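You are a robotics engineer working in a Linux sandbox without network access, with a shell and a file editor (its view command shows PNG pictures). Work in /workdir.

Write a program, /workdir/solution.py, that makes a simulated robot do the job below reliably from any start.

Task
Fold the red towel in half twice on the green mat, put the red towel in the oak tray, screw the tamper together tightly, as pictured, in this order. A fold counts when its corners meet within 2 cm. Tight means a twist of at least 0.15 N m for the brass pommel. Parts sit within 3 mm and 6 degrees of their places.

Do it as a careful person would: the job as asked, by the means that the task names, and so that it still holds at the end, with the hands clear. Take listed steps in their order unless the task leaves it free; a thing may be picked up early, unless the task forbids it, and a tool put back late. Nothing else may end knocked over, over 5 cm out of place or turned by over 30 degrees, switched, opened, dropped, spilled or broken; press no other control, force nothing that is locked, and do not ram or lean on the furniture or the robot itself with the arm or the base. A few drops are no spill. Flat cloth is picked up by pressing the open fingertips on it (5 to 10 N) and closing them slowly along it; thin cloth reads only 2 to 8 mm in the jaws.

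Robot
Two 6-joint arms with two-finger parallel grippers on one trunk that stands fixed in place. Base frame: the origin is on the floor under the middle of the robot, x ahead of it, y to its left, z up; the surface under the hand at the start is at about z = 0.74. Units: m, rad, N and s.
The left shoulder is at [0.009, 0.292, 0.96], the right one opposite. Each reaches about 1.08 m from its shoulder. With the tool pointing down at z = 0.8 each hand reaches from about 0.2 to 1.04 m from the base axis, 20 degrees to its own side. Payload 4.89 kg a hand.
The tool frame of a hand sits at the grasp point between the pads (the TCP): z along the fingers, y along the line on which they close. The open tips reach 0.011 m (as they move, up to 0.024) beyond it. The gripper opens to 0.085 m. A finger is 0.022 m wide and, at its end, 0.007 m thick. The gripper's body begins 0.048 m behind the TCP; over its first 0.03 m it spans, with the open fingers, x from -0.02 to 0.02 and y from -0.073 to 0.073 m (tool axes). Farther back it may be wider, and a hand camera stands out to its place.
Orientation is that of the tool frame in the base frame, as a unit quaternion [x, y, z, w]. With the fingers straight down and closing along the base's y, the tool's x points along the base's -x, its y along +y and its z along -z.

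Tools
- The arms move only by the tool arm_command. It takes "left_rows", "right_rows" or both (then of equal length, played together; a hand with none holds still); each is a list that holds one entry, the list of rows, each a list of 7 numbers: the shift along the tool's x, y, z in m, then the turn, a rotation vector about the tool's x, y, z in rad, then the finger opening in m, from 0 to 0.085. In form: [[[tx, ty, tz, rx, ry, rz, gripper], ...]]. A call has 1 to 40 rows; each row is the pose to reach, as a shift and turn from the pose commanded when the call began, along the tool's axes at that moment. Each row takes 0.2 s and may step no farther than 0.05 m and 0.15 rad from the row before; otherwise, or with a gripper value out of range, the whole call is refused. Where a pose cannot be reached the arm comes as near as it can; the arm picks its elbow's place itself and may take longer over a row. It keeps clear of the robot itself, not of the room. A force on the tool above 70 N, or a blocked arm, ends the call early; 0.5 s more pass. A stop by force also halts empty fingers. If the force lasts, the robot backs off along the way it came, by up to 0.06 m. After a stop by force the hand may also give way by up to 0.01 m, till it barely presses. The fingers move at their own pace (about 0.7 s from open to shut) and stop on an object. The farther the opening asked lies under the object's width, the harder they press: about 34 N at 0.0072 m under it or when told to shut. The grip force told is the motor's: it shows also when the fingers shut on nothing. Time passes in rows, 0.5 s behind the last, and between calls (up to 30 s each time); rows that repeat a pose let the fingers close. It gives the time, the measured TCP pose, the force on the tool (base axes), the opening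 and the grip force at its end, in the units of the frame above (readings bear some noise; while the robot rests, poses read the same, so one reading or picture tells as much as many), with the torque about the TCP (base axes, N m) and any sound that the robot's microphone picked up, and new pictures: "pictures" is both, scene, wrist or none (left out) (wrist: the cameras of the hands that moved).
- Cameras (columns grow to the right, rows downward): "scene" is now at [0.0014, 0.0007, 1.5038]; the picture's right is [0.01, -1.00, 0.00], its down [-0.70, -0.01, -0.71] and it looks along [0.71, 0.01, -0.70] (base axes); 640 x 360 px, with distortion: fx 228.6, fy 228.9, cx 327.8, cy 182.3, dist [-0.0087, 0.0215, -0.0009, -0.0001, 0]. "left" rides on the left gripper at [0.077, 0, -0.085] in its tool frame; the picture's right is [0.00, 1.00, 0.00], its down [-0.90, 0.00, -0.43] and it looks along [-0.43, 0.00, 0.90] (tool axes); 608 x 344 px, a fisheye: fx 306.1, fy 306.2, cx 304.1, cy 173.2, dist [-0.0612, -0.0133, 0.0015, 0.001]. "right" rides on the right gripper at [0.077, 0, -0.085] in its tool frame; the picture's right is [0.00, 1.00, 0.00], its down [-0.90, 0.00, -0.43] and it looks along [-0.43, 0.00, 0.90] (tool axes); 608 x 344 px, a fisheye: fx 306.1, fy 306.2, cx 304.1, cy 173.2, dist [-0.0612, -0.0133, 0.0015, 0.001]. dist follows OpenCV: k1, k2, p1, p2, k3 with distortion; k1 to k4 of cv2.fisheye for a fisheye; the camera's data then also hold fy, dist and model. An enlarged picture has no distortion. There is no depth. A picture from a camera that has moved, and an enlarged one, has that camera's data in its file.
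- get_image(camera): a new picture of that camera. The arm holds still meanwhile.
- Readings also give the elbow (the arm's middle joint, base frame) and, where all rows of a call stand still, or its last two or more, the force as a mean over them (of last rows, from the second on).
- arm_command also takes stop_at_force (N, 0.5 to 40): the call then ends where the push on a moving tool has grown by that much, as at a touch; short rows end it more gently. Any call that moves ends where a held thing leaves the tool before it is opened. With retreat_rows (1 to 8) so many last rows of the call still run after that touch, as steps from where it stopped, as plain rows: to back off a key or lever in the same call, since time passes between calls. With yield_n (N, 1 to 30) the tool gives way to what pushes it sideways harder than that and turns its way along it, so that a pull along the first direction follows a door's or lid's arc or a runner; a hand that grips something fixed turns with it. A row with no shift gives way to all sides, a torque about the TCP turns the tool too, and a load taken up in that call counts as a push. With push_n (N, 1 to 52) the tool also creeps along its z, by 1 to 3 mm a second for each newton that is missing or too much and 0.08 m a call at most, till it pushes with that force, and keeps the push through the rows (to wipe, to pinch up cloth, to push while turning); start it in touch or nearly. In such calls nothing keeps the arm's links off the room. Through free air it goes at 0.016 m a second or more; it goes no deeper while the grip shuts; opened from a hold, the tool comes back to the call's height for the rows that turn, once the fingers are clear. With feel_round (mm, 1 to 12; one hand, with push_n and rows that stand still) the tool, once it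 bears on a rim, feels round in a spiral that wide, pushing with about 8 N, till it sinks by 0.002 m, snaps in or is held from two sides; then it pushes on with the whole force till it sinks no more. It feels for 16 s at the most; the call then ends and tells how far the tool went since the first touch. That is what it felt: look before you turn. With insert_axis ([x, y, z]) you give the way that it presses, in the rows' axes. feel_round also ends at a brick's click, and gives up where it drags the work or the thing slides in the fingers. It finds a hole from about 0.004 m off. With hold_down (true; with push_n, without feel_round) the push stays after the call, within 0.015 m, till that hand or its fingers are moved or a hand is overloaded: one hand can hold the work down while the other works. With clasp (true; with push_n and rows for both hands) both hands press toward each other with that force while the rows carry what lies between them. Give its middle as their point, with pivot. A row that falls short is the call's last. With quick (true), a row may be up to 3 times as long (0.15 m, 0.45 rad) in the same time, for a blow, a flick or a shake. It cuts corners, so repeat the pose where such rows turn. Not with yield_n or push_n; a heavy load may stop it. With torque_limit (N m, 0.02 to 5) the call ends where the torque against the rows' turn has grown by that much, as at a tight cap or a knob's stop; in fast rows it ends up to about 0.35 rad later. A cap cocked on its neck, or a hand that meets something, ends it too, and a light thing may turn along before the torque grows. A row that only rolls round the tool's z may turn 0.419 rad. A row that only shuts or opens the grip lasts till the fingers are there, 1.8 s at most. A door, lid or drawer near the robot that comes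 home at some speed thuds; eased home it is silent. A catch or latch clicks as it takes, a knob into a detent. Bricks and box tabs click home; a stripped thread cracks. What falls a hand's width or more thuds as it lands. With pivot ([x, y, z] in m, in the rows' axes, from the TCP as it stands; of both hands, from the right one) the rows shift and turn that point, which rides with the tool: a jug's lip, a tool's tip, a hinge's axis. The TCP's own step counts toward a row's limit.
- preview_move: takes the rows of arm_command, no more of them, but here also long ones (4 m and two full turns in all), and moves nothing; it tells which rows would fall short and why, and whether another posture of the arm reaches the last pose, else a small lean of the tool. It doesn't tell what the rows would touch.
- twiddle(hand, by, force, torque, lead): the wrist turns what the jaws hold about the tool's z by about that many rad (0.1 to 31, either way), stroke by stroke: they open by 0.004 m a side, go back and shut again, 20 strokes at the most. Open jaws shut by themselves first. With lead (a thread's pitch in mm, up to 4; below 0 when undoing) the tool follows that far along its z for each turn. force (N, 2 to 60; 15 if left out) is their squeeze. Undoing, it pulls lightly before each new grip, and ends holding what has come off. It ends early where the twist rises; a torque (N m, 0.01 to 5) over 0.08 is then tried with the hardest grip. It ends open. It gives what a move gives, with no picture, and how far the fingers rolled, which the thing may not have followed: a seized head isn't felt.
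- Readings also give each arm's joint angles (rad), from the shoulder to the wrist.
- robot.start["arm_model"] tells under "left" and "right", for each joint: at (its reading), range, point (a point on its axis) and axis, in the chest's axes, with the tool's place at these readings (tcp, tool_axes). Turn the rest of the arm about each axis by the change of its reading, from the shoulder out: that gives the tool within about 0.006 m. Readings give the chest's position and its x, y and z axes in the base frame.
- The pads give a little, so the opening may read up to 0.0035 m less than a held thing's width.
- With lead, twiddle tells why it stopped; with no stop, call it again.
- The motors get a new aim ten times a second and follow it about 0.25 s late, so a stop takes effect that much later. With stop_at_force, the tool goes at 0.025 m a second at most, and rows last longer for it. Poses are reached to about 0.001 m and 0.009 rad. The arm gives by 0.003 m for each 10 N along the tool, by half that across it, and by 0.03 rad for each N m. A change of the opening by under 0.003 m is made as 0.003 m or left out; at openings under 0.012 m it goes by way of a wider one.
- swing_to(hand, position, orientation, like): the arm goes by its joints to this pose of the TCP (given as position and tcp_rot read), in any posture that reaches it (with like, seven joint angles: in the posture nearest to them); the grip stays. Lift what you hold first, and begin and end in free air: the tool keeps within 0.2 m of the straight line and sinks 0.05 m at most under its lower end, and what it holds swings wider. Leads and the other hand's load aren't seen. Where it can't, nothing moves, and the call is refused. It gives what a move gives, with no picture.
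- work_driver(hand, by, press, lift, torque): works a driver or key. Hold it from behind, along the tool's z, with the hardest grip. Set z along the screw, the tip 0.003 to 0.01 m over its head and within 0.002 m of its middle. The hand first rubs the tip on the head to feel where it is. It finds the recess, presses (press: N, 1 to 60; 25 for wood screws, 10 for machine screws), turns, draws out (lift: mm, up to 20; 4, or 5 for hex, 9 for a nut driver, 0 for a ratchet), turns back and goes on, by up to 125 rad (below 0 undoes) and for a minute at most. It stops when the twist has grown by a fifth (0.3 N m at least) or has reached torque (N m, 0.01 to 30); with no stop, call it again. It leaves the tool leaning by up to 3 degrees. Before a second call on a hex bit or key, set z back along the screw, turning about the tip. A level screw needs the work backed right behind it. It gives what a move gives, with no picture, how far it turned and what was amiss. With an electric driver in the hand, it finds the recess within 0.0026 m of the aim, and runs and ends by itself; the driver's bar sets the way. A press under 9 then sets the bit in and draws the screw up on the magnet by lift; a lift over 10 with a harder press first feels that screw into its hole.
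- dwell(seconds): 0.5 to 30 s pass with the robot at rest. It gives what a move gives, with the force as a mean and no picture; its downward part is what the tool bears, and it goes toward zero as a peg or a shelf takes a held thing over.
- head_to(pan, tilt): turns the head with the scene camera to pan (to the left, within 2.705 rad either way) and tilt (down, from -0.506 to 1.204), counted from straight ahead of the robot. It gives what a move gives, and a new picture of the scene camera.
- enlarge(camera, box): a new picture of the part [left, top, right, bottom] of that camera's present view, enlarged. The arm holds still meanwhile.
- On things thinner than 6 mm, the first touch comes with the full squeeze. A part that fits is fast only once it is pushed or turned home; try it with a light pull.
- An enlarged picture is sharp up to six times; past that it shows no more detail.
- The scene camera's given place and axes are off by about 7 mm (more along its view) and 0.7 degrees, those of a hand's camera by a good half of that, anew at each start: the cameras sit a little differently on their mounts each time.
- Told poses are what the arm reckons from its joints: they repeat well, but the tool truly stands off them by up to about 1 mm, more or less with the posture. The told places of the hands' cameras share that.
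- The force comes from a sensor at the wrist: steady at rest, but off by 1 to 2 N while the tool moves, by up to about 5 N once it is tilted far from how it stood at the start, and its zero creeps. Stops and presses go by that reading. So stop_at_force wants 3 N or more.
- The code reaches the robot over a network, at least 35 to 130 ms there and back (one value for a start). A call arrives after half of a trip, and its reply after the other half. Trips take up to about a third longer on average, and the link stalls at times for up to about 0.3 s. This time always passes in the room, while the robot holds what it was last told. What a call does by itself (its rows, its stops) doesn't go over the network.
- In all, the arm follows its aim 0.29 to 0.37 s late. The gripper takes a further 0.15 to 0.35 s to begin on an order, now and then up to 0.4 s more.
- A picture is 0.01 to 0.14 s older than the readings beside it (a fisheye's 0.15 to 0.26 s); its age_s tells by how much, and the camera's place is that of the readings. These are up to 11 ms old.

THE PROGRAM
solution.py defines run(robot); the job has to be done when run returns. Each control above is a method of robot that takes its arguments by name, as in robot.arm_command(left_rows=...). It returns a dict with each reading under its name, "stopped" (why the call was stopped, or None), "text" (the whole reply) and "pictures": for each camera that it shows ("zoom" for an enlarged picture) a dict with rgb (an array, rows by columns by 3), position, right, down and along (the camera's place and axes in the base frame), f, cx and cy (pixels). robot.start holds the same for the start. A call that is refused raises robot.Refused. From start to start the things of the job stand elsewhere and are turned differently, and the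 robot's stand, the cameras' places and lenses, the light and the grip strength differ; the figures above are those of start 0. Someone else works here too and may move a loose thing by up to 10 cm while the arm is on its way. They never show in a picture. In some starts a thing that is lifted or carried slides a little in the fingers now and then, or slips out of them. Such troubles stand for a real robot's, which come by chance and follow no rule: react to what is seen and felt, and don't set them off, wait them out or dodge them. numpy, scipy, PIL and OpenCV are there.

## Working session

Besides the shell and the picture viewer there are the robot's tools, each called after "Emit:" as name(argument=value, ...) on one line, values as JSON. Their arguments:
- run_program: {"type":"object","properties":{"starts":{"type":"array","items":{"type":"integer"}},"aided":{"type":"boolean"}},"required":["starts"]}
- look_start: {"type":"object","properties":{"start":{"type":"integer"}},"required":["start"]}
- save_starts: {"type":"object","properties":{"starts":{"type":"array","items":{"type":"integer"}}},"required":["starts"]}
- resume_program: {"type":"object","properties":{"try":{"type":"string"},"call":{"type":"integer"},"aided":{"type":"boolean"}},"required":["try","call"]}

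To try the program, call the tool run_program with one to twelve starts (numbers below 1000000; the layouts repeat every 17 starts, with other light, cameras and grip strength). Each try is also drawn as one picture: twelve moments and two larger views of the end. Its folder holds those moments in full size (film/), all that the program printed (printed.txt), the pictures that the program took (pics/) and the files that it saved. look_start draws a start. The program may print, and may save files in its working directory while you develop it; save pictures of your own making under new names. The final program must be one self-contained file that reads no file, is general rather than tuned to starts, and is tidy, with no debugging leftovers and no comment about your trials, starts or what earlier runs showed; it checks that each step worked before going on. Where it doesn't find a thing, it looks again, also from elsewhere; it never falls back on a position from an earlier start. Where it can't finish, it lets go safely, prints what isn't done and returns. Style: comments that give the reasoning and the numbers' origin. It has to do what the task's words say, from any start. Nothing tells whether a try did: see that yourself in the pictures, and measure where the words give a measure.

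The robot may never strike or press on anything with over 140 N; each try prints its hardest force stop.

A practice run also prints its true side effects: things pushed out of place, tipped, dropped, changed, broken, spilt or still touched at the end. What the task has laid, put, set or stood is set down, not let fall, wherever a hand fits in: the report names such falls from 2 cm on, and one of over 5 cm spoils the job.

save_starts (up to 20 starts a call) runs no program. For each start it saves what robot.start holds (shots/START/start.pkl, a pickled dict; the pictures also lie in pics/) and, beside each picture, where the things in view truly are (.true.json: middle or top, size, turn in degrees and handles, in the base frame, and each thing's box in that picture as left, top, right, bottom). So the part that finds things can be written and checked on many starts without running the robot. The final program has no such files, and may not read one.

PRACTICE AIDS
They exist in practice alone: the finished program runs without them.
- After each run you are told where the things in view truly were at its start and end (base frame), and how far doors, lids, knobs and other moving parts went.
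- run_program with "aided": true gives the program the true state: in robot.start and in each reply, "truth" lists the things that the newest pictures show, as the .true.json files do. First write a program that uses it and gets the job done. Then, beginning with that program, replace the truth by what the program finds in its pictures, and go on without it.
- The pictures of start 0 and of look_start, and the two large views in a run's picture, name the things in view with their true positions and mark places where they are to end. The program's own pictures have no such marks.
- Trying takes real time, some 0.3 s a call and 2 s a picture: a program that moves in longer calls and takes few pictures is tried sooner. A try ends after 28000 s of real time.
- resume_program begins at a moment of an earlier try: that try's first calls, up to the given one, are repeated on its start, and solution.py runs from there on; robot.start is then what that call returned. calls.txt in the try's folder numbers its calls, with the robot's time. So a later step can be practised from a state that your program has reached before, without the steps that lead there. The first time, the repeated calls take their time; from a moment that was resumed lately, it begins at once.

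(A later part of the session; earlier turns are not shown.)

```bash
cd /workdir/dev; cat g_spread.py z_run.py
```

```text
# ---------------------------------------------------------------------------- spreading the towel
#
# Cloth that hangs from two points and is drawn onto the table lands with its own corners trailing.
# From such a corner a hem leads to the next hold, and a towel held by a long hem lands flat.

# How blunt a corner may be. A far one curls up, and shows all its curl. A near one curls down, so the mat
# hides most of it until the towel is lifted.
BLUNT = {FAR: 0.011, NEAR: 0.009}
PATIENCE = 3600     # s: spreading and folding take about five minutes, so this leaves room for ten attempts


def hanging_length(cell, hands):
    """How far the towel hangs below the fingertips, by the head's picture. It is dark from that side,
    so it is told from the oak and the floor by red and blue together."""
    tips = [fingertips(cell.arms, h) for h in hands]
    reach, drop = 0.06 + np.linalg.norm(tips[0] - tips[-1]) / 2, np.arange(0, 0.43, 0.003)
    points = np.mean(tips, 0) + np.arange(-reach, reach, 0.003)[:, None] * at(cell.mat.axes[1], 0) - drop[:, None, None] * UP
    view = cell.head_view()
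    red, blue = tints(view.sample(points), view.rgb)
    cloth = largest(morph(morph((red > 0.55) & (red + 2 * blue > 0.35), cv2.MORPH_CLOSE, 4), cv2.MORPH_OPEN, 1))
    SAVE('sheet', np.hstack([view.sample(points), view.sample(points) * cloth[..., None]]))
    return drop[cloth.any(1)].max() if cloth.sum() > 300 else 0.3


def lay_from_two(cell, pinches):
    """Lifts the towel by two points, draws it taut, and drags it over the table's front edge onto the mat.
    The jaws reach 2 cm below a hem, and that strip would flop over. With the fingers leaning toward
    each other, as the corners' diagonals do, the hem itself is what is taut."""
    arms, mat = cell.arms, cell.mat
    left, right = (fingertips(arms, h)[:2] for h in HANDS)
    middle, half, angle = (left + right) / 2, span(arms) / 2, wrap(heading(left - right) - mat.yaw - np.pi / 2)

    def hands(along, height, lean, turned=1.0):
        """In the end side by side, with the cameras outward."""
        centre, way = middle + turned * (mat.point(along, 0.01) - middle), bearing(mat.yaw + np.pi / 2 + (1 - turned) * angle)
        poses = {}
        for p in pinches:
            side = SIDE[p.hand]
            point, yaw = at(centre + side * half * way, MAT + height), p.yaw + turned * (mat.yaw - side * np.pi / 2 - p.yaw)
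            rot = Rot.from_rotvec(side * lean * at(-mat.axes[0], 0)) * tip_pose(arms, p.hand, point, yaw)[1]
            poses[p.hand] = point - rot.apply([0, 0, TIP]), rot, None
        return poses

    path = [hands(-0.06, *pose) for pose in ((0.12, 0, 0.1), (0.24, 0, 0.4), (0.32, 0.4, 0.7), (0.36, 0.9))]
    if not arms.free(*path):
        raise Mishap("the arms would meet in lifting the towel")
    carry(arms, *path, settle=1)
    TW(arms, 'lifted')
    half = 0.215
    carry(arms, hands(-0.06, 0.36, 0.9), step=0.005, stop_at_force=3)
    half, length = min(span(arms) / 2 - 0.001, 0.167), hanging_length(cell, HANDS)
    TW(arms, 'taut'); LOG('  span', span(arms), 'length', length)
    front, end = cell.front, np.clip(length - mat.half[0], 0.08, 0.1)
    extra = max(length - 0.26, 0)       # what is longer than the mat is deep is piled up at the held end
    path = [(front - 0.13, min(length + 0.05, 0.36), 0.9), (front - 0.13, 0.05, 0.9),      # creased flaps get below the edge,
            (front - 0.04, 0.05, 0.9), (front - 0.02, 0.11, 0.9),                          # which then combs them out
            (end - 0.11 + extra, 0.11 + extra, 0.9), (end - 0.07 + 0.7 * extra, 0.07 + 1.5 * extra, 0.4),
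            (end - 0.03, 0.025, 0), (end, 0.008, 0)]
    carry(arms, *[hands(*pose) for pose in path], step=0.04)
    TW(arms, 'laid')
    let_go(arms, HANDS)


def lay_from_one(cell, hand):
    """Lays the towel across the mat from one hand, so that its lowest corner trails."""
    arms, mat, side, other = cell.arms, cell.mat, SIDE[hand], OTHER[hand]

    def over(across, height):
        return {hand: tip_pose(arms, hand, at(mat.point(-0.02, side * across), MAT + height), -side * 0.8)}

    LOG('  one hand', hand)
    raised = {h: at(arms.pos[h], max(arms.pos[h][2], MAT + 0.25)) for h in HANDS}
    ahead = at(max(-0.06 - mat.local(fingertips(arms, hand))[0], 0) * mat.axes[0], 0)       # first of all, over the table
    arms.follow(*[{h: (raised[h] + k * ahead, None, 0.04 * (h == other)) for h in HANDS} for k in (0, 1)])
    arms.arrive({other: arms.pose(other, at(mat.point(-0.06, -side * 0.44), MAT + 0.3), side * 0.8)})
    carry(arms, over(-0.03, 0.4), over(-0.13, 0.44), step=0.035, settle=3)
    length = hanging_length(cell, [hand])
    TW(arms, 'hangs'); LOG('  length', length)
    end = min(length - 0.13, 0.17)
    carry(arms, over(-0.13, min(length + 0.02, 0.44)), over(end, max(length - 0.3, 0) + 0.04), over(end, 0.015), step=0.035)
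    let_go(arms, [hand])


def merit(top, a, b):
    """What two tips are worth as holds: best are corners at the ends of a long hem. Stripes along the
    line between them show a hem that no other layer covers; lifting a covered one twists the towel."""
    apart = np.linalg.norm(a.xy - b.xy)
    hem = top.hem_between(a.xy, b.xy) ** 2 * np.interp(apart, [0.24, 0.29, 0.34], [0, 0.7, 1])
    return a.corner + b.corner + 3 * min(apart / LONG, 1) + 4 * hem


def choose_pair(cell, top, tips, chance):
    """The best two tips that the hands can take side by side. Closer together than a hand with its camera is wide,
    or one behind the other, the arms would meet. chance() keeps a choice that leads nowhere from being repeated."""
    pairs = [(a, b) for a, b in itertools.permutations(tips, 2)
             if np.linalg.norm(a.xy - b.xy) > 0.21 and a.xy[1] - b.xy[1] > max(0.15, np.linalg.norm(a.xy - b.xy) / 2)]
    for a, b in sorted(pairs, key=lambda pair: chance() - merit(top, *pair))[:6]:
        pinches = [Pinch(cell, h, tip, SIDE[h] * unit(a.xy - b.xy)) for h, tip in zip(HANDS, (a, b))]
        if all(np.isfinite(p.cost) for p in pinches) and side_by_side(cell.arms, pinches):
            LOG('  pair', a.xy, b.xy, a.corner, b.corner, 'hem', top.hem_between(a.xy, b.xy), 'cost', sum(p.cost for p in pinches), [float(round(p.yaw, 2)) for p in pinches])
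            return pinches
    return None


def fetch(cell):
    """Takes the towel where it lies widest, on the mat or beside it, and lays it across the mat."""
    arms, mat = cell.arms, cell.mat
    for across in (0, 0.25, -0.2):
        top = look_down(cell, across=across)
        room = ndimage.distance_transform_edt(top.mask).clip(0, 30) * (mat.local(top.plan.xy)[..., 0] > cell.front + 0.012)
        if top.shows_towel and not top.mask[:, [0, -1]].any():
            break
    else:
        raise Trouble("the red towel is not to be seen on the table")
    if mat.local(top.outline)[:, 1].max() > mat.half[1]:
        room *= np.abs(find_tray(cell).depth(top.plan.xy) - 0.003) > 0.028      # no finger on the tray's rim
    spot = top.plan.xy.reshape(-1, 2)[(room + 20 * mat.depth(top.plan.xy)).argmax()]
    hand = "left" if mat.local(spot)[1] > -0.05 else "right"
    ridge = Ridge(cell, hand, Tip(spot, mat.axes[1]), -mat.axes[0], 0.036)
    arms.arrive({OTHER[hand]: arms.pose(OTHER[hand], at(mat.point(-0.06, -SIDE[hand] * 0.36), MAT + 0.3))})
    arms.arrive({hand: ridge.pose(0.07)})
    arms.go(hand, *ridge.pose(), step=0.005, stop_at_force=6)
    ridge.floor += arms.pos[hand][2] - ridge.pose()[0][2]
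    if not catch(arms, [ridge]):
        raise Mishap("the towel was not caught")
    lay_from_one(cell, hand)
    return -SIDE[hand] * mat.axes[1]


def open_out(cell, top, trailing, chance):
    """One round of spreading. `trailing` is the side on which the last round left a corner; returns the next."""
    arms, mat = cell.arms, cell.mat
    tips = [tip for tip in top.tips() if is_clear(mat, tip.xy)] if top.shows_towel else []
    for tip in tips if trailing is not None else ():
        tip.corner += 0.5 * ((top.outline - tip.xy) @ trailing < 0.03).all()
    pinches = choose_pair(cell, top, tips, chance)
    MARK(top, tips, pinches or [])
    if not pinches:
        return fetch(cell)
    for p, seen in zip(pinches, hover(cell, pinches)):
        LOG('  refine', p.hand, p.edge, seen.edge_near(p.edge), 'yaw', p.yaw, 'nod', p.nod)
        edge = seen.edge_near(p.edge)
        if edge is None:
            raise Mishap("the towel is not where it was")
        p.edge = edge if is_clear(mat, edge, 0.008) else p.edge
    if not catch(arms, pinches):
        raise Mishap("the towel was not caught")
    lay_from_two(cell, pinches)
    return -mat.axes[0]


def lies_open(sheet):
    """Flat but for curled corners, and lengthwise on the mat."""
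    mat = sheet.top.mat
    return (sheet.top.share > 0.93 and sheet.measures(SHORT, LONG, 0.025) and max(sheet.blunt.values()) < 0.03
            and abs(sheet.box.yaw - mat.yaw) < 0.3 and mat.depth(list(sheet.corners.values())).min() > -0.02)


def smooth(cell, sheet):
    """The far hem was held last: it may have flopped over toward the robot, about 3 cm wide, and its corners
    curl up. Near corners mostly curl down, which sweeping does not mend, so only too blunt ones are tried."""
    def sweep(tips, reach=0.07):
        pinches = [Pinch(cell, h, tip, SIDE[h] * axes[1]) for h, tip in tips.items() if is_clear(cell.mat, tip.xy)]
        if not pinches or not all(np.isfinite(p.cost) for p in pinches):
            return sheet
        iron(cell.arms, pinches, reach)
        return Sheet(look_down(cell))

    axes = sheet.box.axes
    if sheet.top.share > 0.85 and sheet.measures(SHORT - 0.03, LONG, 0.014):
        LOG('  unflop')
        sheet = sweep({h: Tip(sheet.corners[FAR, h] + np.array([0.022, -0.035 * SIDE[h]]) @ axes, -axes[0])
                       for h in HANDS}, 0.085)
    elif sheet.top.share > 0.85 and sheet.measures(SHORT - 0.005, LONG - 0.035, 0.02):      # a short hem has flopped over
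        LOG('  unflop side')
        for end in (FAR, NEAR):
            sheet = sweep({h: Tip(sheet.corners[end, h] + np.array([-0.04 * end, 0.022 * SIDE[h]]) @ axes, -SIDE[h] * axes[1])
                           for h in HANDS}, 0.085)
    for end, allowed in ((FAR, 0), (NEAR, BLUNT[NEAR])):
        if lies_open(sheet):
            sheet = sweep({h: sheet.tip(end, h) for h in HANDS if sheet.blunt[end, h] >= allowed})
    return sheet


def put_down(cell, mishap):
    """After a mishap: a hand that still holds the towel lays it on the mat, and the hands rise clear."""
    print(f"{mishap}; trying again")
    LOG('MISHAP', mishap)
    holding = [h for h in HANDS if holds(cell.arms, h)]
    if holding:
        with contextlib.suppress(Mishap):
            return lay_from_one(cell, holding[0])
    let_go(cell.arms, HANDS)


def spread(cell, random, setbacks):
    """After a setback in folding the towel is laid anew even if it lies open, and by other holds, lest the same
    happen again. Where two tries in a row go wrong, one hand takes it by the middle for a wholly new lie."""
    trailing, leeway, best, stalled, mishaps = None, 0.0, 0.0, 0, 0
    while cell.arms.reply["clock"] < PATIENCE:
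        try:
            top = look_down(cell)
            if top.shows_towel and not setbacks:
                sheet = smooth(cell, Sheet(top))
                top = sheet.top
                if lies_open(sheet):
                    if all(blunt < BLUNT[end] + leeway for (end, _), blunt in sheet.blunt.items()):
                        return sheet
                    leeway += 0.0007        # a corner may be creased for good
            if cell.arms.reply['clock'] > CAP: raise Trouble('cap')
            stalled = 0 if top.share > min(best + 0.03, 0.85) else stalled + 1
            best, whim = max(best, top.share) if stalled else top.share, min(0.3 + 0.5 * (stalled + setbacks), 2.5)
            trailing = fetch(cell) if mishaps % 3 == 2 else open_out(cell, top, trailing, lambda: random.uniform(0, whim))
            setbacks = mishaps = 0
        except Mishap as mishap:
            put_down(cell, mishap)
            trailing, mishaps = None, mishaps + 1
    raise Trouble("the towel would not lie flat and folded in the time allowed")


# ---------------------------------------------------------------------------- the job

def let_go_safely(cell):
    """A hand that holds something goes straight down till it touches, at most to the table, before it opens."""
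    arms = cell.arms
    for hand in HANDS:
        if holds(arms, hand):
            arms.go(hand, arms.pos[hand] - (fingertips(arms, hand)[2] - MAT - 0.005) * UP, step=0.005, stop_at_force=5)
        arms.go(hand, gap=min(arms.width(hand) + 0.025, 0.085), settle=2)
        arms.go(hand, at(arms.pos[hand], max(arms.pos[hand][2], MAT + 0.2)))


def run(robot):
    cell = Cell(robot)
    undone = ["the towel is not folded and in the tray", "the tamper is not screwed together"]
    try:
        cell.survey()
        fold_towel(cell)
        undone.pop(0)
        Tamper(cell).build()
        LOG('DONE', cell.arms.reply['clock'])
        print("Done: the towel lies folded in the tray, and the tamper is tight.")
    except Exception as trouble:        # a refused call or anything unforeseen must not leave the hands on the work either
        LOG('TROUBLE', trouble)
        with contextlib.suppress(robot.Refused):
            let_go_safely(cell)
        print(f"Not finished ({trouble}): {' and '.join(undone)}.")
```

```bash
cd /workdir/dev; cat h_fold.py
```

```text
# ---------------------------------------------------------------------------- folding
#
# A pinch from above takes one layer only. So the first fold ends with the short hems standing out
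# over the table's edge, where a hand can take all layers by their faces.

OVERHANG = np.array([0.024, 0.02])     # left and right: enough for a bite, too little to hang down
ADVANCE = 0.006     # how far the lower fingertip goes in over the table
INSET = 0.036       # of a hold on the hems from their corners: any nearer, and the hanging cloth buckles


def on_lower_tip(point, rot, gap):
    """The pose that puts the tip of the lower finger, on its inner face, at this point."""
    return point - rot.apply([0, -np.sign(rot.apply([0, 1, 0])[2]) * gap / 2, finger_reach(gap)]), rot, gap


def pitched(yaw, pitch, roll):
    """Fingers pointing toward `yaw` and `pitch` below level. At a roll of +-90 degrees they are one above
    the other, with the camera to their right or left."""
    return Rot.from_rotvec(yaw * UP) * Rot.from_rotvec([0, pitch - np.pi / 2, 0]) * down(roll)


def flattest(arms, poses):
    """The least pitch at which the wrists can take these poses."""
    for pitch in np.arange(0.45, 1.0, 0.05):
        if all(arms.model[h].reaches(*pose[:2]) for both in poses(pitch) for h, pose in both.items()):
            break
    return pitch


def hem_ridges(cell, sheet, face):
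    """The left hand at the middle of the far hem, the right at the near one. Where the far hand has to
    lean toward the robot to reach, the near one leans too, to make room for it."""
    axes = sheet.box.axes
    far, near = (Tip(np.mean([sheet.corners[end, h] for h in HANDS], 0) - end * 0.01 * axes[0], axes[1])
                 for end in (FAR, NEAR))
    left = Ridge(cell, "left", far, -axes[0], 0.04)
    for nod in max(left.nod - 0.07, 0) + np.arange(0, 0.25, 0.07):
        right = Ridge(cell, "right", near, -axes[0], 0.04, nod)
        if side_by_side(cell.arms, [left, right]):
            break
    # The ridges rise a little to the right of the jaws' middle, and aslant by the cloth's face and the hand's lean.
    slant = -0.0004 + 0.0008 * face + 0.0033 * left.nod
    for ridge, end in ((left, FAR), (right, NEAR)):
        ridge.edge, ridge.shift = ridge.edge + (0.0016 - end * slant) * axes[1], -end * 0.005 * axes[0]
    return [left, right]


def hem_places(cell, across):
    """Where the towel's near hem lies, as the mat's `along`, at these places. The head sees the hem and the
    mat's front rim in one picture, so its own error drops out."""
    mat = cell.mat
    along, columns = np.arange(-0.04, 0.09, 0.001) - mat.half[0], np.linspace(*across, 40)
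    points = np.concatenate([mat.point(along[:, None], columns), np.full((len(along), 40, 1), MAT)], -1)
    u, v = cell.head_view().pixels(points).mean((0, 1)).astype(int).tolist()
    rgb = cell.head_view([u - 48, v - 27, u + 48, v + 27]).sample(points)
    SAVE('hem', cv2.resize(rgb, (240, 130)))
    gaps = is_green(rgb).sum(0) * 0.001
    return stats.siegelslopes(gaps, columns)[0] * (across - np.mean(across)) + np.median(gaps) - mat.half[0]


def fold_hanging(cell, sheet, face):
    """Lifts the towel by the middles of its long hems, so that its halves hang together, turns it to face
    the robot, and draws it onto the mat. Then lays it again with the short hems just over the table's edge."""
    arms, mat, ridges = cell.arms, cell.mat, hem_ridges(cell, sheet, face)
    LOG('  ridges', [(float(round(p.yaw, 2)), float(round(p.nod, 2))) for p in ridges])
    if any(seen.edge_near(p.edge) is None for p, seen in zip(ridges, hover(cell, ridges))):
        raise Mishap("the towel is not where it was")
    if not catch(arms, ridges, 0.0009):
        raise Mishap("the towel's hems were not caught")
    half, (along, across) = span(arms) / 2, mat.local((fingertips(arms, "left") + fingertips(arms, "right")) / 2)

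    def hands(along, height, across=0.02, turned=1.0):
        angle = sheet.box.yaw + turned * (mat.yaw + np.pi / 2 - sheet.box.yaw)
        spots = mat.point(along, across) + np.outer([half, -half], bearing(angle))
        return {p.hand: tip_pose(arms, p.hand, at(spot, MAT + height), p.yaw + angle - sheet.box.yaw)
                for p, spot in zip(ridges, spots)}

    def drape(end):
        """Down before the table and up over its edge, which combs the two layers out behind the hands."""
        carry(arms, hands(before, 0.2), hands(before, 0.1), hands(cell.front + 0.04, 0.045), hands(end - 0.03, 0.02),
              hands(end, 0.008), step=0.025, settle=1)

    before, end = cell.front - 0.04, 0.01 + LONG / 2 - mat.half[0]
    path = [{h: (arms.pos[h] + at(-0.01 * mat.axes[0], 0.08), None, None) for h in HANDS},
            {h: (arms.pos[h] + at(-0.06 * mat.axes[0], 0.2), None, None) for h in HANDS},
            hands(-0.12, 0.22, across, 0.33), hands(-0.14, 0.22, turned=0.67), hands(-0.14, 0.22)]
    LOG('  free', arms.free(*path))
    carry(arms, *path, step=0.03)
    half += 0.012       # apart until the crease is taut
    carry(arms, hands(-0.14, 0.22), step=0.004, stop_at_force=3)
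    half = span(arms) / 2 - 0.001
    TW(arms, 'taut')
    drape(end)
    TW(arms, 'on mat')
    lengths = np.clip(end - hem_places(cell, 0.02 + np.array([half, -half])), 0.13, 0.19)
    LOG('  lengths', lengths)
    carry(arms, hands(-0.01, 0.1), hands(cell.front + 0.05, 0.19), step=0.03)
    drape(cell.front - OVERHANG + lengths)
    TW(arms, 'laid')
    let_go(arms, HANDS)


def jaws_at_edge(cell, across, back, height, pitch, roll, gap=0.0):
    """The pose with the lower fingertip `back` before the table's edge, pointing at it."""
    mat = cell.mat
    return on_lower_tip(at(mat.point(cell.front - back, across), MAT + height), pitched(mat.yaw, pitch, roll), gap)


def clamp(cell, hand, across, roll):
    """Takes the overhanging hems by their faces: the lower finger goes in beneath them, rises along
    the table's edge to scoop up what droops, and slides in under them before the upper one shuts."""
    arms = cell.arms

    def jaws(back, height, pitch, gap):
        return {hand: jaws_at_edge(cell, across, back, height, pitch, roll, gap)}

    low = flattest(arms, lambda pitch: [jaws(0.05, -0.03, pitch, 0.05), jaws(-ADVANCE, 0.007, pitch, 0)])
    LOG('  pitch', low)
    arms.arrive(jaws(0.06, 0.05, low + 0.2, 0.05))
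    arms.follow(jaws(0.05, -0.03, low, 0.05), jaws(0.003, -0.03, low, 0.05), jaws(0.003, -0.004, low, 0.05), step=0.025)
    arms.follow(jaws(0.003, 0.007, low, 0.05), jaws(-ADVANCE, 0.007, low, 0.05), step=0.006)
    arms.follow(jaws(-ADVANCE, 0.007, low, 0), step=0.007, settle=5)
    TW(arms, 'clamped')
    return low


def fold_over(cell, strip, side):
    """Turns the other half over onto the one on `side`. The other hand has the two corners by their faces, the hand
    of that side the end of the first crease. They stay low, so that the cloth rolls over without a kink."""
    arms, mat, axes, other, way = cell.arms, cell.mat, strip.box.axes, OTHER[side], SIDE[side]
    start, end = (mat.local(strip.corners[NEAR, h])[1] - SIDE[h] * INSET for h in (other, side))
    # The half swings round a little as it rolls over, the more if the strip is wedge-shaped. The gains are measured.
    end += way * 0.0045 - 0.44 * (strip.depths[0] - strip.depths[1])
    LOG('  face', -way, 'dd', strip.depths[0] - strip.depths[1])
    pitch = clamp(cell, other, start, -way * np.pi / 2)
    far = Pinch(cell, side, Tip(strip.corners[FAR, other] - 0.012 * axes[0], way * axes[1] - 0.05 * axes[0]), axes[0], 0.034)
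    LOG('  far', far.yaw, far.nod)
    arms.arrive({side: far.pose(0.06)})
    if not catch(arms, [far]):
        raise Mishap("the far corner was not caught")
    held, upright = fingertips(arms, side)[:2], arms.rot[side]
    goal = strip.corners[FAR, side] - 0.012 * axes[0] - way * (far.depth - 0.007) * axes[1]

    def hands(k, height, turned, back=0.0, gap=0.0):
        lean = Rot.from_rotvec(-way * 0.7 * k * at(axes[0], 0)) * Rot.from_rotvec(way * k * twist * UP) * upright
        spot = at(held + k * (goal - held) + way * back * axes[1], MAT + height + 0.4 * back)
        roll = way * (0.98 * turned - 0.5) * np.pi
        return {other: jaws_at_edge(cell, start + k * (end - start), back - ADVANCE + 0.002 * k, height, pitch, roll, gap),
                side: on_lower_tip(spot, lean, gap)}

    for twist in np.arange(0, 0.6, 0.05):       # the far wrist is near the end of its roll
        if arms.model[side].reaches(*hands(1, 0.08, 1, 0.06)[side][:2]):
            break
    LOG('  twist', twist)
    path = [hands(*p) for p in ((0, 0.02, 0.1), (0.1, 0.04, 0.45), (0.3, 0.05, 0.85), (0.6, 0.045, 1), (0.85, 0.035, 1),
                                (1, 0.012, 1))]
    LOG('  free', arms.free(*path))
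    carry(arms, *path, step=0.025, settle=1)
    TW(arms, 'over')
    arms.follow(hands(1, 0.012, 1, 0, 0.022), step=0.005, settle=2)
    TW(arms, 'open')
    arms.follow(hands(1, 0.012, 1, 0.04, 0.022), step=0.01)
    arms.follow(hands(1, 0.08, 1, 0.06, 0.022))
    TW(arms, 'free')
    iron(arms, [Pinch(cell, side, Tip(strip.corners[FAR, side] - 0.015 * axes[0], -way * axes[1]), -axes[0])])


def carry_to_tray(cell, packet, side, tray):
    """Takes all four hems by their faces, draws the folded towel wholly onto the mat, and from there lays
    it in the tray. Hanging from its hems it keeps its folds; it lands with its first crease at the far end.
    The hold lies nearer to the corners than to the second crease, since loose corners would flop under."""
    arms, mat, way = cell.arms, cell.mat, SIDE[side]
    across = mat.local(packet.corners[NEAR, side])[1] - way * INSET
    off = across - mat.local(packet.box.centre)[1]
    arms.arrive({"right": arms.pose("right", at(mat.point(-0.06, min(across - 0.33, -0.3)), MAT + 0.22))})
    low = clamp(cell, "left", across, np.pi / 2)
    if not holds(arms, "left", 0.0033):     # four layers read 3.5 mm or more, and each makes 0.8 mm
        raise Mishap("not all four layers were caught")

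    def hand(place, along, height, pitch, aside=-0.012, bank=0.0, gap=0):
        """`aside` counts toward the side with the corners, and a bank lowers that side."""
        rot = Rot.from_rotvec(-way * bank * at(place.axes[0], 0)) * pitched(place.yaw, pitch, np.pi / 2)
        floor = TRAY_FLOOR if place is tray else MAT
        return {"left": on_lower_tip(at(place.point(along, off + way * aside), floor + height), rot, gap)}

    def lay(place, *poses):
        """The hand drifts toward the corners on its way down, which draws out the sagging side with the second crease.
        The pitch keeps the lower knuckle off the table and the tray's rim."""
        carry(arms, *[hand(place, *pose) for pose in ((0.08, 0.16, 1.1), (0.04, 0.1, 1.0), *poses)], step=0.02, settle=1)
        TW(arms, 'laid')
        arms.follow(hand(place, *poses[-1], gap=0.02), step=0.012, settle=2)
        TW(arms, 'open')

    spot, landed = Rectangle(mat.point(-0.03, across - off), TRAY, mat.yaw), (-0.064, 0.014, 0.85, 0)
    rise = [{"left": jaws_at_edge(cell, across, back, height, pitch, np.pi / 2)}
            for back, height, pitch in ((-ADVANCE, 0.022, low), (-0.02, 0.06, low), (-0.07, 0.14, 0.8))]
    LOG('  free', arms.free(*rise, hand(spot, 0.02, 0.22, 1.1), hand(spot, 0.08, 0.21, 1.1)))
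    carry(arms, *rise, hand(spot, 0.02, 0.22, 1.1), hand(spot, 0.08, 0.21, 1.1), step=0.025, settle=1)
    TW(arms, 'hangs')
    lay(spot, (-0.022, 0.045, 0.9, -0.005), landed)
    arms.follow(hand(spot, *landed), step=0.007, settle=4)
    TW(arms, 'shut')
    reply = carry(arms, hand(spot, -0.04, 0.12, 1.0), hand(spot, 0.03, 0.23, 1.1), hand(tray, 0.08, 0.23, 1.1),
                  step=0.025, settle=2, pictures="wrist")
    TW(arms, 'over tray')
    seen = fit_tray(cell.view("left", reply["pictures"]["left"]), tray.centre, 0.12)
    if seen and np.linalg.norm(seen.centre - tray.centre) > 0.012:      # somebody has moved it
        tray = seen
        carry(arms, hand(tray, 0.08, 0.23, 1.1), step=0.025, settle=2)
    lay(tray, (-0.022, 0.048, 0.9, 0.008, 0.1), (-0.058, 0.03, 0.9, 0.012, 0.15), (-0.063, 0.016, 0.9, 0.001, 0.15),
        (-0.061, 0.011, 0.9, -0.012, 0.15))
    # The lower finger leaves by way of the corners. That combs out the lowest one, which may hang down and would
    # land folded under, and it draws the hems back to the tray's middle.
    arms.follow(hand(tray, -0.063, 0.011, 0.9, 0.008, 0.1, 0.02), hand(tray, -0.067, 0.012, 0.9, 0.028, 0, 0.02), step=0.01)
    TW(arms, 'combed')
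    arms.follow(hand(tray, -0.086, 0.034, 0.9, 0.032, 0, 0.02), hand(tray, -0.11, 0.12, 1.1, 0.032, 0, 0.02), step=0.015)
    TW(arms, 'free')


def check_in_tray(cell):
    """Still a quarter of the open towel, and all of it within the tray's walls."""
    tray = find_tray(cell)
    top = Top(cell.view("left"), cell.mat, cell.mat.local(tray.centre)[1], tray)
    KEEP(cell, top)
    packet = Sheet(top)
    if not packet.measures(LONG / 2, SHORT / 2, 0.022) or tray.depth(top.outline).min() < 0.002:
        raise Mishap("the towel does not lie folded in the tray")
    return packet, tray


def smooth_top_corner(cell, side, packet, tray):
    """The jaws may have turned up the top layer's corner. The finger needs 1 cm beside it."""
    tip = packet.tip(NEAR, side)
    tip.xy = tip.xy + tip.inward * max(0.016 - tray.depth(tip.xy), 0) * np.sqrt(2)
    pinch = Pinch(cell, "left", tip, -packet.box.axes[0])
    pinch.floor = TRAY_FLOOR + 0.003
    LOG('  room', tray.depth(tip.xy), pinch.yaw, pinch.nod)
    if np.isfinite(pinch.cost):
        iron(cell.arms, [pinch])


def fold_towel(cell):
    """Each stage is measured before the next; whatever went wrong, the towel is spread anew. Only the top layer
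    and the silhouette show, so the limits lie well inside the 2 cm within which the corners have to meet."""
    random = np.random.default_rng(0)
    for setbacks in itertools.count():
        sheet = spread(cell, random, setbacks)
        face, lengthwise = sheet.pattern()
        # The cloth is stiffer along one diagonal. Turned over against it, a half drags the other one along.
        side = "left" if face < 0 else "right"
        try:
            fold_hanging(cell, sheet, face)
            strip = Sheet(look_down(cell, -0.1))
            if not strip.measures(LONG / 2, SHORT, 0.015) or np.ptp(strip.depths) > 0.008:
                raise Mishap("the first fold is askew")
            fold_over(cell, strip, side)
            packet = Sheet(look_down(cell, -0.1))
            if (not packet.measures(LONG / 2, SHORT / 2, 0.015) or packet.top_layer_off(side, lengthwise) > 0.011
                    or packet.blunt[NEAR, side] > 0.014):
                raise Mishap("the second fold is askew")
            carry_to_tray(cell, packet, side, find_tray(cell))
            smooth_top_corner(cell, side, *check_in_tray(cell))
            if check_in_tray(cell)[0].top_layer_off(side, lengthwise) > 0.016:
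                raise Mishap("the towel's layers have slid apart")
            TW(cell.arms, 'END')
            return
        except Mishap as mishap:
            put_down(cell, mishap)
```

```bash
cd /workdir/dev; cat x_common.txt exp17.txt; cat layers.py; cat gauge.py; ls ../runs | tail -8; ls ../runs/092* | head -20
```

```text
import os
def claim():
    for i in range(1000):
        try:
            os.mkdir(f'/workdir/dev/claims/{i}'); return i
        except FileExistsError: pass
        except Exception as e:
            LOG('claim failed',e); return 0
def resumed(robot,run):
    cell=Cell(robot); cell.mat=Rectangle(run[0],[0.15,0.215],run[1]); cell.front=-0.176
    cell.mount={'left':np.array(run[2])/1000,'right':np.array(run[3][:6])/1000,'head':np.array(run[3][6:] or [0]*6)/1000}
    return cell
R7_3=([0.746,-0.096],-0.002,[-5.555, -2.473, 0.869, 0.195, 1.807, -1.929],[3.814, 2.517, -5.103, -3.939, -2.375, 1.584])
def zoom(cell,p,tag):
    c=View(cell.robot.get_image(camera='scene')['pictures']['scene']).pixels(p)
    SAVE(tag,cell.robot.enlarge(camera='scene',box=[int(c[0]-40),int(c[1]-25),int(c[0]+40),int(c[1]+25)])['pictures']['zoom']['rgb'])
def pat(cell,hand,xy,push=5):
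    arms=cell.arms; p,R,_=tip_pose(arms,hand,at(xy,MAT+0.004),0)
    arms.follow({hand:(p+0.04*UP,R,0)},{hand:(p,R,0)},settle=1)
    arms.play({hand:[(p,R,0)]*4},push_n=push); TW(arms,'pat')
    arms.go(hand,p+0.04*UP,settle=3); TW(arms,'patted')
def from_log(robot,run):
    import re
    L=open(f'/workdir/runs/{run}/log.txt').read(); f=lambda key:[float(x) for x in re.findall(r'-?\d+\.?\d*(?:e-?\d+)?',re.search('^'+key+r' (.*?)( true.*)?$',L,re.M).group(1))]
    m,k=f('mat'),f('mount')
    return resumed(robot,(m[:2],m[4],k[:6],k[6:]))
def wzoom(cell,hand,p,r,tag):
    c=cell.view(hand).pixels(p)
    SAVE(tag,cell.robot.enlarge(camera=hand,box=[int(max(0,c[0]-r*1.5)),int(max(0,c[1]-r)),int(min(607,c[0]+r*1.5)),int(min(343,c[1]+r))])['pictures']['zoom']['rgb'])
def side(cell,p,yaw,tag,hand='left',r=70):
    arms=cell.arms; rot=pitched(yaw,0.75,0); q=at(p-0.11*bearing(yaw),MAT+0.045)
    arms.follow({hand:(q+0.08*UP,rot,0.085)},{hand:(q,rot,0.085)},settle=2); wzoom(cell,hand,at(p,MAT),r,tag); arms.go(hand,q+0.1*UP)
def run(robot):
    global CAP
    CAP=330
    cell=Cell(robot); TW(cell.arms,'start'); cell.survey()
    try: fold_towel(cell); LOG('DONE')
    except Trouble as t: LOG('TROUBLE',t)
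import re,sys,ast,numpy as np,itertools
def md(C,k=2): return int(max(np.linalg.norm((a-b)[:k]) for a,b in itertools.combinations(C,2)))
rows=[]
for d in sys.argv[1:]:
    try: L=open(d+'/log.txt').read().split('\n')
    except: continue
    st=None
    for l in L:
        m=re.match(r'\[\d+s\] ([a-zA-Z ]+) (\[\[.*?\]\])',l)
        if m:
            tag,C=m[1],np.array(ast.literal_eval(m[2]))
            if st: st['seq'].append((tag,C))
        if m2:=re.match(r'\s+sheet (\S+) box (\[.*?\]) (\S+) d (\[.*?\]) w (\[.*?\]) (\[.*?\]) (\d+) (\[.*?\]) (\d+) (\[.*?\]) (\d+) (\[.*?\]) (\d+)$',l):
            sh=dict(yaw=float(m2[3]),box=ast.literal_eval(m2[2]),d=ast.literal_eval(m2[4]),w=ast.literal_eval(m2[5]),p=[np.array(ast.literal_eval(m2[2*k+6])) for k in range(4)],b=[int(m2[2*k+7]) for k in range(4)],C=C)
            if st: st['s'].append(sh)
        if 'ridges' in l:
            ids=[int(np.linalg.norm(C[:,:2]-p,axis=1).argmin()) for p in sh['p']]
            st=dict(run=d[5:].replace('start','').strip('/'),ids=ids,s=[sh],top=[],face=0,seq=[])
        if st and (m3:=re.match(r'\s+top layer (\[.*\])',l)): st['top'].append(ast.literal_eval(m3[1]))
        if st and (m3:=re.match(r'\s+face (\S+)',l)): st['face']=float(m3[1])
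        if st and (l.startswith('MISHAP') or (m and tag=='END')):
            st['end']='END' if l[0]=='[' else l[-12:]
            if len(st['s'])>=3: rows.append(st)
            st=None
if __name__=='__main__':
  rows.sort(key=lambda r:(r['face'],md(r['s'][-1]['C'])))
  for r in rows:
    mir=r['face']>0 and int(r['run'].split('/')[-1][:3])>=92
    o=[r['ids'][k] for k in ((3,2,0,1) if mir else (1,0,2,3))]; g=np.array([1,-1 if mir else 1]); k=1 if mir else 0
    f=lambda C,p:' '.join('%3d,%3d,%2d'%(*(C[i][:2]-p)*g,C[i][2]-740) for i in o)
    s2,s3=r['s'][2],r['s'][-1]
    print(f"{r['run'][-7:]:8s}{r['face']:+.0f} pk {md(s2['C']):2d} {f(s2['C'],s2['p'][k])} top",[int(v) for v in r['top'][0]*g] if r['top'] else None,'b',s2['b'][k],f"| end {md(s3['C']):2d}/{md(s3['C'],3):2d} {f(s3['C'],s3['p'][k])}" if len(r['s'])>3 else '', r['end'][-4:])
import re,sys,ast,numpy as np
out=[]
for d in sys.argv[1:]:
    try: L=open(d+'/log.txt').read().split('\n')
    except: continue
    R=[(m[1],np.array(ast.literal_eval(m[2])),float(m[3]),float(m[4])) for l in L if (m:=re.match(r'\[\d+s\] ([a-zA-Z ]+) (\[\[.*?\]\]).* w (\S+) (\S+)',l))]
    for i,(t,C,wl,wr) in enumerate(R):
        if t=='clamped' and np.ptp(C[:,1])>150 and np.ptp(C[:,0])<60:
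            h=1 if wr<10 else 0; w=(wl,wr)[h]; idx=np.argsort(C[:,1]*(1 if h else -1))[:2]; idx=idx[np.argsort(C[idx,2])]
            ov=next((r for r in R[i:i+6] if r[0]=='over'),None)
            dd=(C[idx[0]]-C[idx[1]])*[1,1 if h else -1,1]
            out.append((w,ov and ov[2+h],d[-12:].replace('start',''),dd.tolist()))
for o in sorted(out,key=lambda o:o[0]): print(*o,end=' | ')
092_start209
092_start212
092_start221
092_start302
092_start303
092_start308
092_start309
092_start311
../runs/092_start185:
calls.txt
d001_top.jpg
d002_sheet.jpg
d003_top.jpg
d004_sheet.jpg
d005_top.jpg
d006_sheet.jpg
d007_top.jpg
d008_sheet.jpg
d009_top.jpg
d010_top.jpg
d011_top.jpg
d012_sheet.jpg
d013_top.jpg
d014_sheet.jpg
d015_top.jpg
d016_top.jpg
d017_top.jpg
d018_hem.jpg
```

```bash
cd /workdir/dev; python3 layers.py ../runs/08[5-9]_* ../runs/09*_* ; python3 - <<'E'
import sys
sys.argv=['x']+__import__('glob').glob('../runs/08[5-9]_*')+__import__('glob').glob('../runs/09*_*')
exec(open('layers.py').read().split("if __name__")[0])
print('open sheet z (NL NR FL FR) blunt')
for r in rows:
    s=r['s'][0]; print(r['run'][-7:],r['face'],[int(s['C'][i][2]-742) for i in r['ids']],s['b'], end=' | ')
E
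```

```text
087_216 -1 pk 10   2, -6,12   0, -3,12   6,-11,-2   4, -3,-7 top [-3, 0] b 3 | end  6/11   2, -1,17   4,  3,16  -2,  0, 7   3,  2, 7 END
087_223 -1 pk  7   3, -7,13   1, -6,12   2, -4, 7   7, -1,-2 top [0, 0] b 5 | end  6/12   0, -1,18   1,  2,17  -1,  4,14   2,  5, 7 END
087_212 -1 pk  7   0, -1, 9   1,  2, 0   1, -3,-7   1,  4,-9 top [-3, 3] b 6 | end  7/10   3, -1,16   2,  1, 9  -3, -4, 8  -1,  2, 7 END
092_209 -1 pk  5   5, -4,17   3, -3,16   2, -5,13   3,  0,-1 top [-1, 0] b 5 | end  8/11   7, -1,19   7,  1,18   5,  2,17  13,  5,11 END
092_212 -1 pk 21  16, -9, 6   4,  1, 4  -3,  0, 1  -1,  1,-9 top [0, 3] b 6 | end  9/10   9, -3,12   6,  2,11   2,  3, 9   1,  2, 7 END
087_221 -1 pk 10   3,-13, 7   1, -3, 6  -1,-10, 3   6, -6,-6 top [0, -10] b 5 | end 10/11   5, -1,12   0,  3,11  -4, -7, 8   0, -5, 7 END
092_302 -1 pk  8   8, -7, 8   2, -1, 2   1, -3, 1   6, -2,-8 top [2, -1] b 4 | end 13/16  11, -3,17  -1,  2,12  -2,  2, 9  -2,  0, 7 tray
092_311 -1 pk 13   3,-10,15   6, -6,17  10, -1,12  10,  2,-1 top [-2, -7] b 8 | end 14/16  11,-13,18  15, -6,21  15,  0,14  19, -1,11 END
087_213 -1 pk 15   4,-12, 7   1, -5,10   8, -1,10  10,  2,-3 top [-5, -4] b 7 | end 15/17  10,-14,16  10, -5,18  13, -2,17  19, -2, 7 END
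092_309 -1 pk 17  22,  1, 5   5,  3, 3  13, -9, 2  18, -5, 1 top None b 4  skew
087_211 -1 pk 16  11,-10,15  11, -6,15   5,-21,-2   2,-13,-5 top [7, -1] b 12 | end 18/22  27, -9,20  25, -4,21  15,-20, 9   9,-11, 7 tray
092_221 -1 pk 23  19,-25, 6   6, -5,14   4,-10,10   7, -6,-8 top [0, -4] b 7 | end 63/65  67, 13,27  64, 38,18  64, 33,15  45,-23,31 tray
086_202 +0 pk 14   6,-10,14   2,-12,14  10, -9, 1  10,  0,-11 top [0, -10] b 12 | end  9/17  13, -5,22  12, -3,21  20,  2, 9  17,  2, 7 END
086_204 +0 pk 15  17,  0,18   9, -3, 4  10, -4, 2  20,-14, 2 top [11, 0] b 10 | end 11/18  26, -2,24  15, -5,16  16, -4,10  20, -8, 8 END
086_210 +0 pk 15   9,-17,14   2, -9,11   5, -7,11  10, -2,-7 top [2, -12] b 9 | end 11/18  23,-12,24  16, -3,20  17, -3,16  22, -4, 7 tray
086_199 +0 pk 15   2,-12,11   3, -4,13  14, -9,-1  11,  1,-5 top [-4, -12] b 5 | end 12/17   6,-15,19  10, -6,21  10, -8, 8  11, -4, 7 END
086_198 +0 pk 17  17,-12,26   3, -4,15  16, -3, 1   9,  4,-4 top [6, -3] b 4 | end 13/25  18, -7,30   5, -2,19  13,  2, 9  13,  2, 7 END
086_203 +0 pk 14   6,  8,10  -3, -3, 7  -1,  3,-1   4, -3,-16 top [-5, 10] b 2 | end 15/20  13,  1,21   4, -7,24   4, -1,15   0, -8, 8 END
086_201 +0 pk 16  -1,-18,11  10, -6,13  -1,-15,11   1, -3,-7 top [-4, 20] b 10  skew
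086_197 +0 pk 19  -1,-18,10   6, -7, 0  11, -7,-8  12, -4,-12 top [-7, -17] b 12  skew
086_197 +0 pk 21  26,-11,12   5,-10,16   8, -7,17  10, -3,-10 top [18, -3] b 12  skew
086_201 +0 pk 18  17,-11,10   6, -5,16  -1,-11,10   4, -5,-3 top [1, -5] b 8 | end 21/21  16,-13,13   6,  1,20  -2, -2,13   1, -3,11 END
086_200 +0 pk 23   4,-19, 8   7,  0,11   3, -7, 8  18,  0, 1 top [-3, -12] b 5 | end 25/25   4,-21,14   6, -1,19   0, -3,15  11,  3, 7 END
086_185 +0 pk 25  16, -3, 2  12,-12,-3   0,-23,-9   6,-26,-19 top [4, 6] b 16 | end 32/32  21,  5,13  18, -4,10   7,-19,20   9,-25, 8 tray
086_205 +0 pk 44  21, -7,-10   4,-22, 3  39,  5, 6  19,-10,-9 top None b 23  skew
087_209 +1 pk  8   4,  7, 7   2,  0, 0   8,  5, 1   9,  4,-5 top [-7, 6] b 4 | end  8/11  10,  1,18   5, -1,12  10,  6,11  10,  1, 7 END
092_303 +1 pk 10   6, -3, 3   5, -4,-3  -1,-11,-5  -2,-10,-13 top [-2, 3] b 7 | end 12/13  11, -2,14   9,  1, 9   4, -7, 9   1, -8, 7 END
087_214 +1 pk 18  15,  6, 1   2, -7,-2   6,  3,-10  13, -4,-7 top [1, 7] b 9 | end 21/21  15,  4,11   1,-12,13   3, -5,11  10, -7, 9 END
092_207 +1 pk 23  14,-23,31   2, -5, 5  12, -5, 5  11,  0,-3 top [1, 3] b 6 | end 22/35  12,-23,34   1, -6,11   8, -3,11   8, -1, 7 END
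087_222 +1 pk 23  22,-12,11   3,-24, 3  15, -4,-8  14,-17,-8 top [14, -3] b 19  skew
092_185 +1 pk 24  12, -3,12   5, -9, 6  -2,-15, 1  -5,-21,-4 top [4, 16] b 10  skew
087_207 +1 pk 14  13,  6,16   8, -6,16   7,  8, 6  12, -2, 0 top [2, 9] b 7 | end 26/28  16,  0,21  11, -3,24  10,  1,14  27,-19, 7 END
087_211 +1 pk 25  12, -3, 8   9,-16, 7  -1,-18, 4   2,-26,-8 top [8, 3] b 14 | end 27/28  22, -2,12  14, -9,13   3,-15,16   1,-20, 7 END
087_212 +1 pk 27  11,  5,-1   6,  2,-2  -6,-16,-18   2,-19,-25 top [-1, 11] b 8  skew
open sheet z (NL NR FL FR) blunt
086_198 0 [-1, 19, 2, 1] [4, 3, 9, 0] | 087_216 -1.0 [1, 1, 1, 12] [0, 5, 9, 2] | 086_203 0 [1, 16, 10, 9] [5, 2, 2, 5] | 087_207 1.0 [1, 1, 9, 2] [7, 5, 3, 8] | 087_213 -1.0 [1, 1, 14, 8] [3, 12, 3, 3] | 087_211 -1.0 [1, 6, 6, 2] [6, 2, 9, 2] | 087_211 1.0 [6, 1, 7, 5] [3, 2, 0, 6] | 087_221 -1.0 [1, 1, 9, 7] [2, 1, 1, 3] | 086_199 0 [1, 1, 6, 1] [4, 2, 9, 2] | 086_202 0 [1, 3, 3, 6] [4, 8, 7, 3] | 087_212 1.0 [1, 1, 1, 13] [1, 3, 8, 1] | 087_212 -1.0 [15, 2, 1, 1] [4, 2, 7, 0] | 086_200 0 [1, 1, 6, 13] [0, 4, 3, 8] | 086_205 0 [1, 1, 10, 14] [5, 5, 2, 0] | 086_201 0 [1, 1, 20, 1] [4, 2, 4, 6] | 086_201 0 [1, 1, 17, 1] [2, 3, 2, 6] | 087_214 1.0 [1, 1, 10, 3] [0, 3, 3, 3] | 087_223 -1.0 [1, 2, 15, 1] [4, 4, 1, 2] | 086_204 0 [8, 5, 1, 2] [7, 1, 6, 10] | 087_209 1.0 [1, 11, 5, 14] [2, 4, 4, 0] | 086_197 0 [11, 6, 18, 4] [5, 7, 2, 9] | 086_197 0 [3, 12, 1, 11] [2, 0, 7, 5] | 087_222 1.0 [4, 4, 1, 17] [2, 5, 3, 7] | 086_185 0 [16, 1, 1, 17] [6, 3, 2, 2] | 086_210 0 [1, 8, 17, 6] [4, 8, 4, 3] | 092_212 -1.0 [1, 1, 5, 7] [4, 5, 1, 3] | 092_207 1.0 [7, 19, 3, 19] [3, 4, 9, 3] | 092_309 -1.0 [1, 1, 14, 2] [5, 4, 1, 2] | 092_209 -1.0 [1, 5, 19, 1] [4, 1, 3, 2] | 092_303 1.0 [1, 1, 5, 4] [1, 3, 1, 2] | 092_221 -1.0 [1, 1, 14, 9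] [5, 5, 3, 6] | 092_311 -1.0 [1, 3, 17, 1] [4, 0, 0, 2] | 092_185 1.0 [11, 3, 3, 1] [5, 5, 10, 4] | 092_302 -1.0 [1, 4, 5, 5] [1, 4, 2, 4] | 
```

```bash
cd /workdir/dev; python3 gauge.py ../runs/08[4-9]_* ../runs/09*_* | tr '|' '\n' | awk '{$1=$1};1' | paste - - | column -t -s$'\t'; cat f1.py
```

```text
from layers import *
for r in rows:
    mir=False
    o=[r['ids'][k] for k in (1,0,2,3)]
    out=[]
    for t,C in r['seq'][:8]:
        if t in('taut','on mat','laid'): out.append(t[:2]+' %3d,%3d,%3d;%3d,%3d,%3d'%(*(C[o[0]]-C[o[1]]),*(C[o[2]]-C[o[3]])))
        if t=='laid': break
    s0=r['s'][0]
    print(r['run'][-7:],'%+d'%r['face'],'b',*s0['b'],'z',*[s0['C'][i][2]-743 for i in r['ids']],'|',' | '.join(out))bash: column: command not found
```

```bash
cd /workdir/dev; python3 gauge.py ../runs/08[4-9]_* ../runs/09*_* | tr -d ','; echo; python3 f1.py ../runs/087_* ../runs/092_* | cut -c1-175
```

```text
2.3 2.3 086_201 [14 -13 -1] | 2.3 2.3 086_201 [19 17 -7] | 2.3 2.3 086_202 [1 4 -1] | 2.3 2.3 087_207 [-9 -11 -5] | 2.3 2.3 087_211 [0 7 -3] | 2.3 2.9 087_211 [0 -7 -5] | 2.3 2.3 087_212 [-2 -1 -4] | 2.3 2.3 087_212 [-2 4 -10] | 2.3 2.3 087_221 [1 7 -4] | 2.3 2.3 087_222 [14 -11 -13] | 2.3 2.3 092_207 [2 4 -6] | 2.3 2.3 092_212 [3 6 -4] | 2.3 2.7 092_303 [-2 -5 -17] | 2.3 2.3 092_311 [0 4 -2] | 2.4 2.4 086_198 [11 5 -6] | 2.4 2.4 086_199 [-1 2 -1] | 2.4 2.4 086_200 [7 9 -3] | 2.4 2.8 086_203 [8 -9 0] | 2.4 2.4 086_205 [9 -15 -6] | 2.4 2.4 086_210 [3 13 -6] | 2.4 2.4 087_213 [5 10 -6] | 2.4 2.4 087_214 [11 -7 -6] | 2.4 2.4 087_223 [1 6 -1] | 2.4 2.4 092_309 [0 7 -3] | 2.5 2.8 086_197 [9 -2 -12] | 2.5 2.5 086_197 [-4 6 -9] | 2.5 2.7 087_209 [2 -2 -15] | 2.5 2.5 092_209 [0 4 -2] | 2.7 2.7 087_216 [2 6 -2] | 2.8 2.4 092_302 [4 8 -5] | 2.9 2.9 086_185 [-9 -2 -3] | 2.9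 2.9 086_204 [-4 -2 -18] | 2.9 3.2 092_185 [-5 -7 -8] | 2.9 2.9 092_221 [18 22 -5] | 
087_207 +1 b 7 5 3 8 z 0 0 8 1 | ta  -8,-10,-10;-33,  1, -3 | on  -6,-14,  2; -5,  2,  8 | la  -6,-15, -3; -7,  6,  3
087_209 +1 b 2 4 4 0 z 0 10 4 13 | ta  10,  1,  6;-38,  9, -1 | on   6, -1, -2; -3, -1,  6 | la  11, -1, -8; -3, -2,  7
087_211 -1 b 6 2 9 2 z 0 5 5 1 | ta   1,  4,  4;-29,-10,  6 | on   2,  4, -3;  1,-14,  5 | la   5,  5, -9;  1,-14,  4
087_211 +1 b 3 2 0 6 z 5 0 6 4 | ta  32,-13, -7;-24,  1, -2 | on  -5, -6, -7; -3,  4, 15 | la   2, -7, -6; -6,  5, 12
087_212 +1 b 1 3 8 1 z 0 0 0 12 | ta  -3, -8, -1;-19,  7, -4 | on  -5,  2,  1;  0, -2,  5 | la  -4,  1,  0; -6,  1,  8
087_212 -1 b 4 2 7 0 z 14 1 0 0 | ta  35,  5,-12; -3,-13,  4 | on  -7,  5,-15; -3,-11, -2 | la  -3,  2,-18;  2, -9,  1
087_213 -1 b 3 12 3 3 z 0 0 13 7 | ta  -8, 10,  7;-41,-18,  8 | on   6, 12,  8; -1,-13, 15 | la   3, 14,  7; -8,-14, 21
087_214 +1 b 0 3 3 3 z 0 0 9 2 | ta  -3, -8,  7;-37, 13, -6 | on  12, -6,  1;-11,  4,  2 | la  12, -6,  1; -9,  5,  0
087_216 -1 b 0 5 9 2 z 0 0 0 11 | ta   6, 11,  7;-29,  2,  8 | on   3,  7, -4;  2,-13,  2 | la   2,  7, -3; -2,-11,  8
087_221 -1 b 2 1 1 3 z 0 0 8 6 | ta   0,  7,  2;-33, -1,  1 | on   4,  4, -1; -7, -6, 11 | la   1,  5, -1;-11, -8, 13
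087_222 +1 b 2 5 3 7 z 3 3 0 16 | ta  -4,-10,  3;-32, 21, -9 | on   9, -8, -5; -2,  7,  0 | la   9, -8, -4; -1,  7,  0
087_223 -1 b 4 4 1 2 z 0 1 14 0 | ta  -6, 14, -7;-53,-27,  9 | on   2,  5, -1; -8,-11, 16 | la   0,  4, -1; -7,-12, 17
092_185 +1 b 5 5 10 4 z 10 2 2 0 | ta  10, 14,  8;-18,-15,  5 | on   0,  7, -8;  5,-13,  3 | la  -1,  7, -9;  3,-13,  9
092_207 +1 b 3 4 9 3 z 6 18 2 18 | ta  23, -1,  9;-41,  6,-10 | on   1, -7,-10; -3,  1,  2 | la   5, -8,-12; -6,  2,  6
092_209 -1 b 4 1 3 2 z 0 4 18 0 | ta   5,  1,  0;-24,-19,  7 | on  -2,  6,  0;  1,-15, 18 | la  -1,  5, -2;  0,-15, 21
092_212 -1 b 4 5 1 3 z 0 0 4 6 | ta   6, 16,  7;-29,-17,  2 | on   6,  8, -6;  1,-10, 14 | la   6, 11, -4; -6,-10, 22
092_221 -1 b 5 5 3 6 z 0 0 13 8 | ta  -4, 37, 10;-38,-11,  9 | on  13, 22,  5;  0,-11, 15 | la  10, 23,  7; -5,-12, 21
092_302 -1 b 1 4 2 4 z 0 3 4 4 | ta   5,  9,  6;-42,  5,  1 | on   7,  6, -1; -7, -3,  6 | la   5,  9, -4;-12, -5, 10
092_303 +1 b 1 3 1 2 z 0 0 4 3 | ta  11,  2, -5;-22, -2, -4 | on   1, -1, -2; -3, -1,  6 | la  -1,  1, -6; -3, -2,  4
092_309 -1 b 5 4 1 2 z 0 0 13 1 | ta  -3,  7, -2;-37,-14,  4 | on   0, 10, -2; -6,-14, 14 | la  -2, 11,  1; -9,-14, 12
092_311 -1 b 4 0 0 2 z 0 2 16 0 | ta   0,  3, -1;-28,-19,  8 | on  -2,  4,  0;  0,-12, 15 | la  -2,  4,  0; -3,-12, 17
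```

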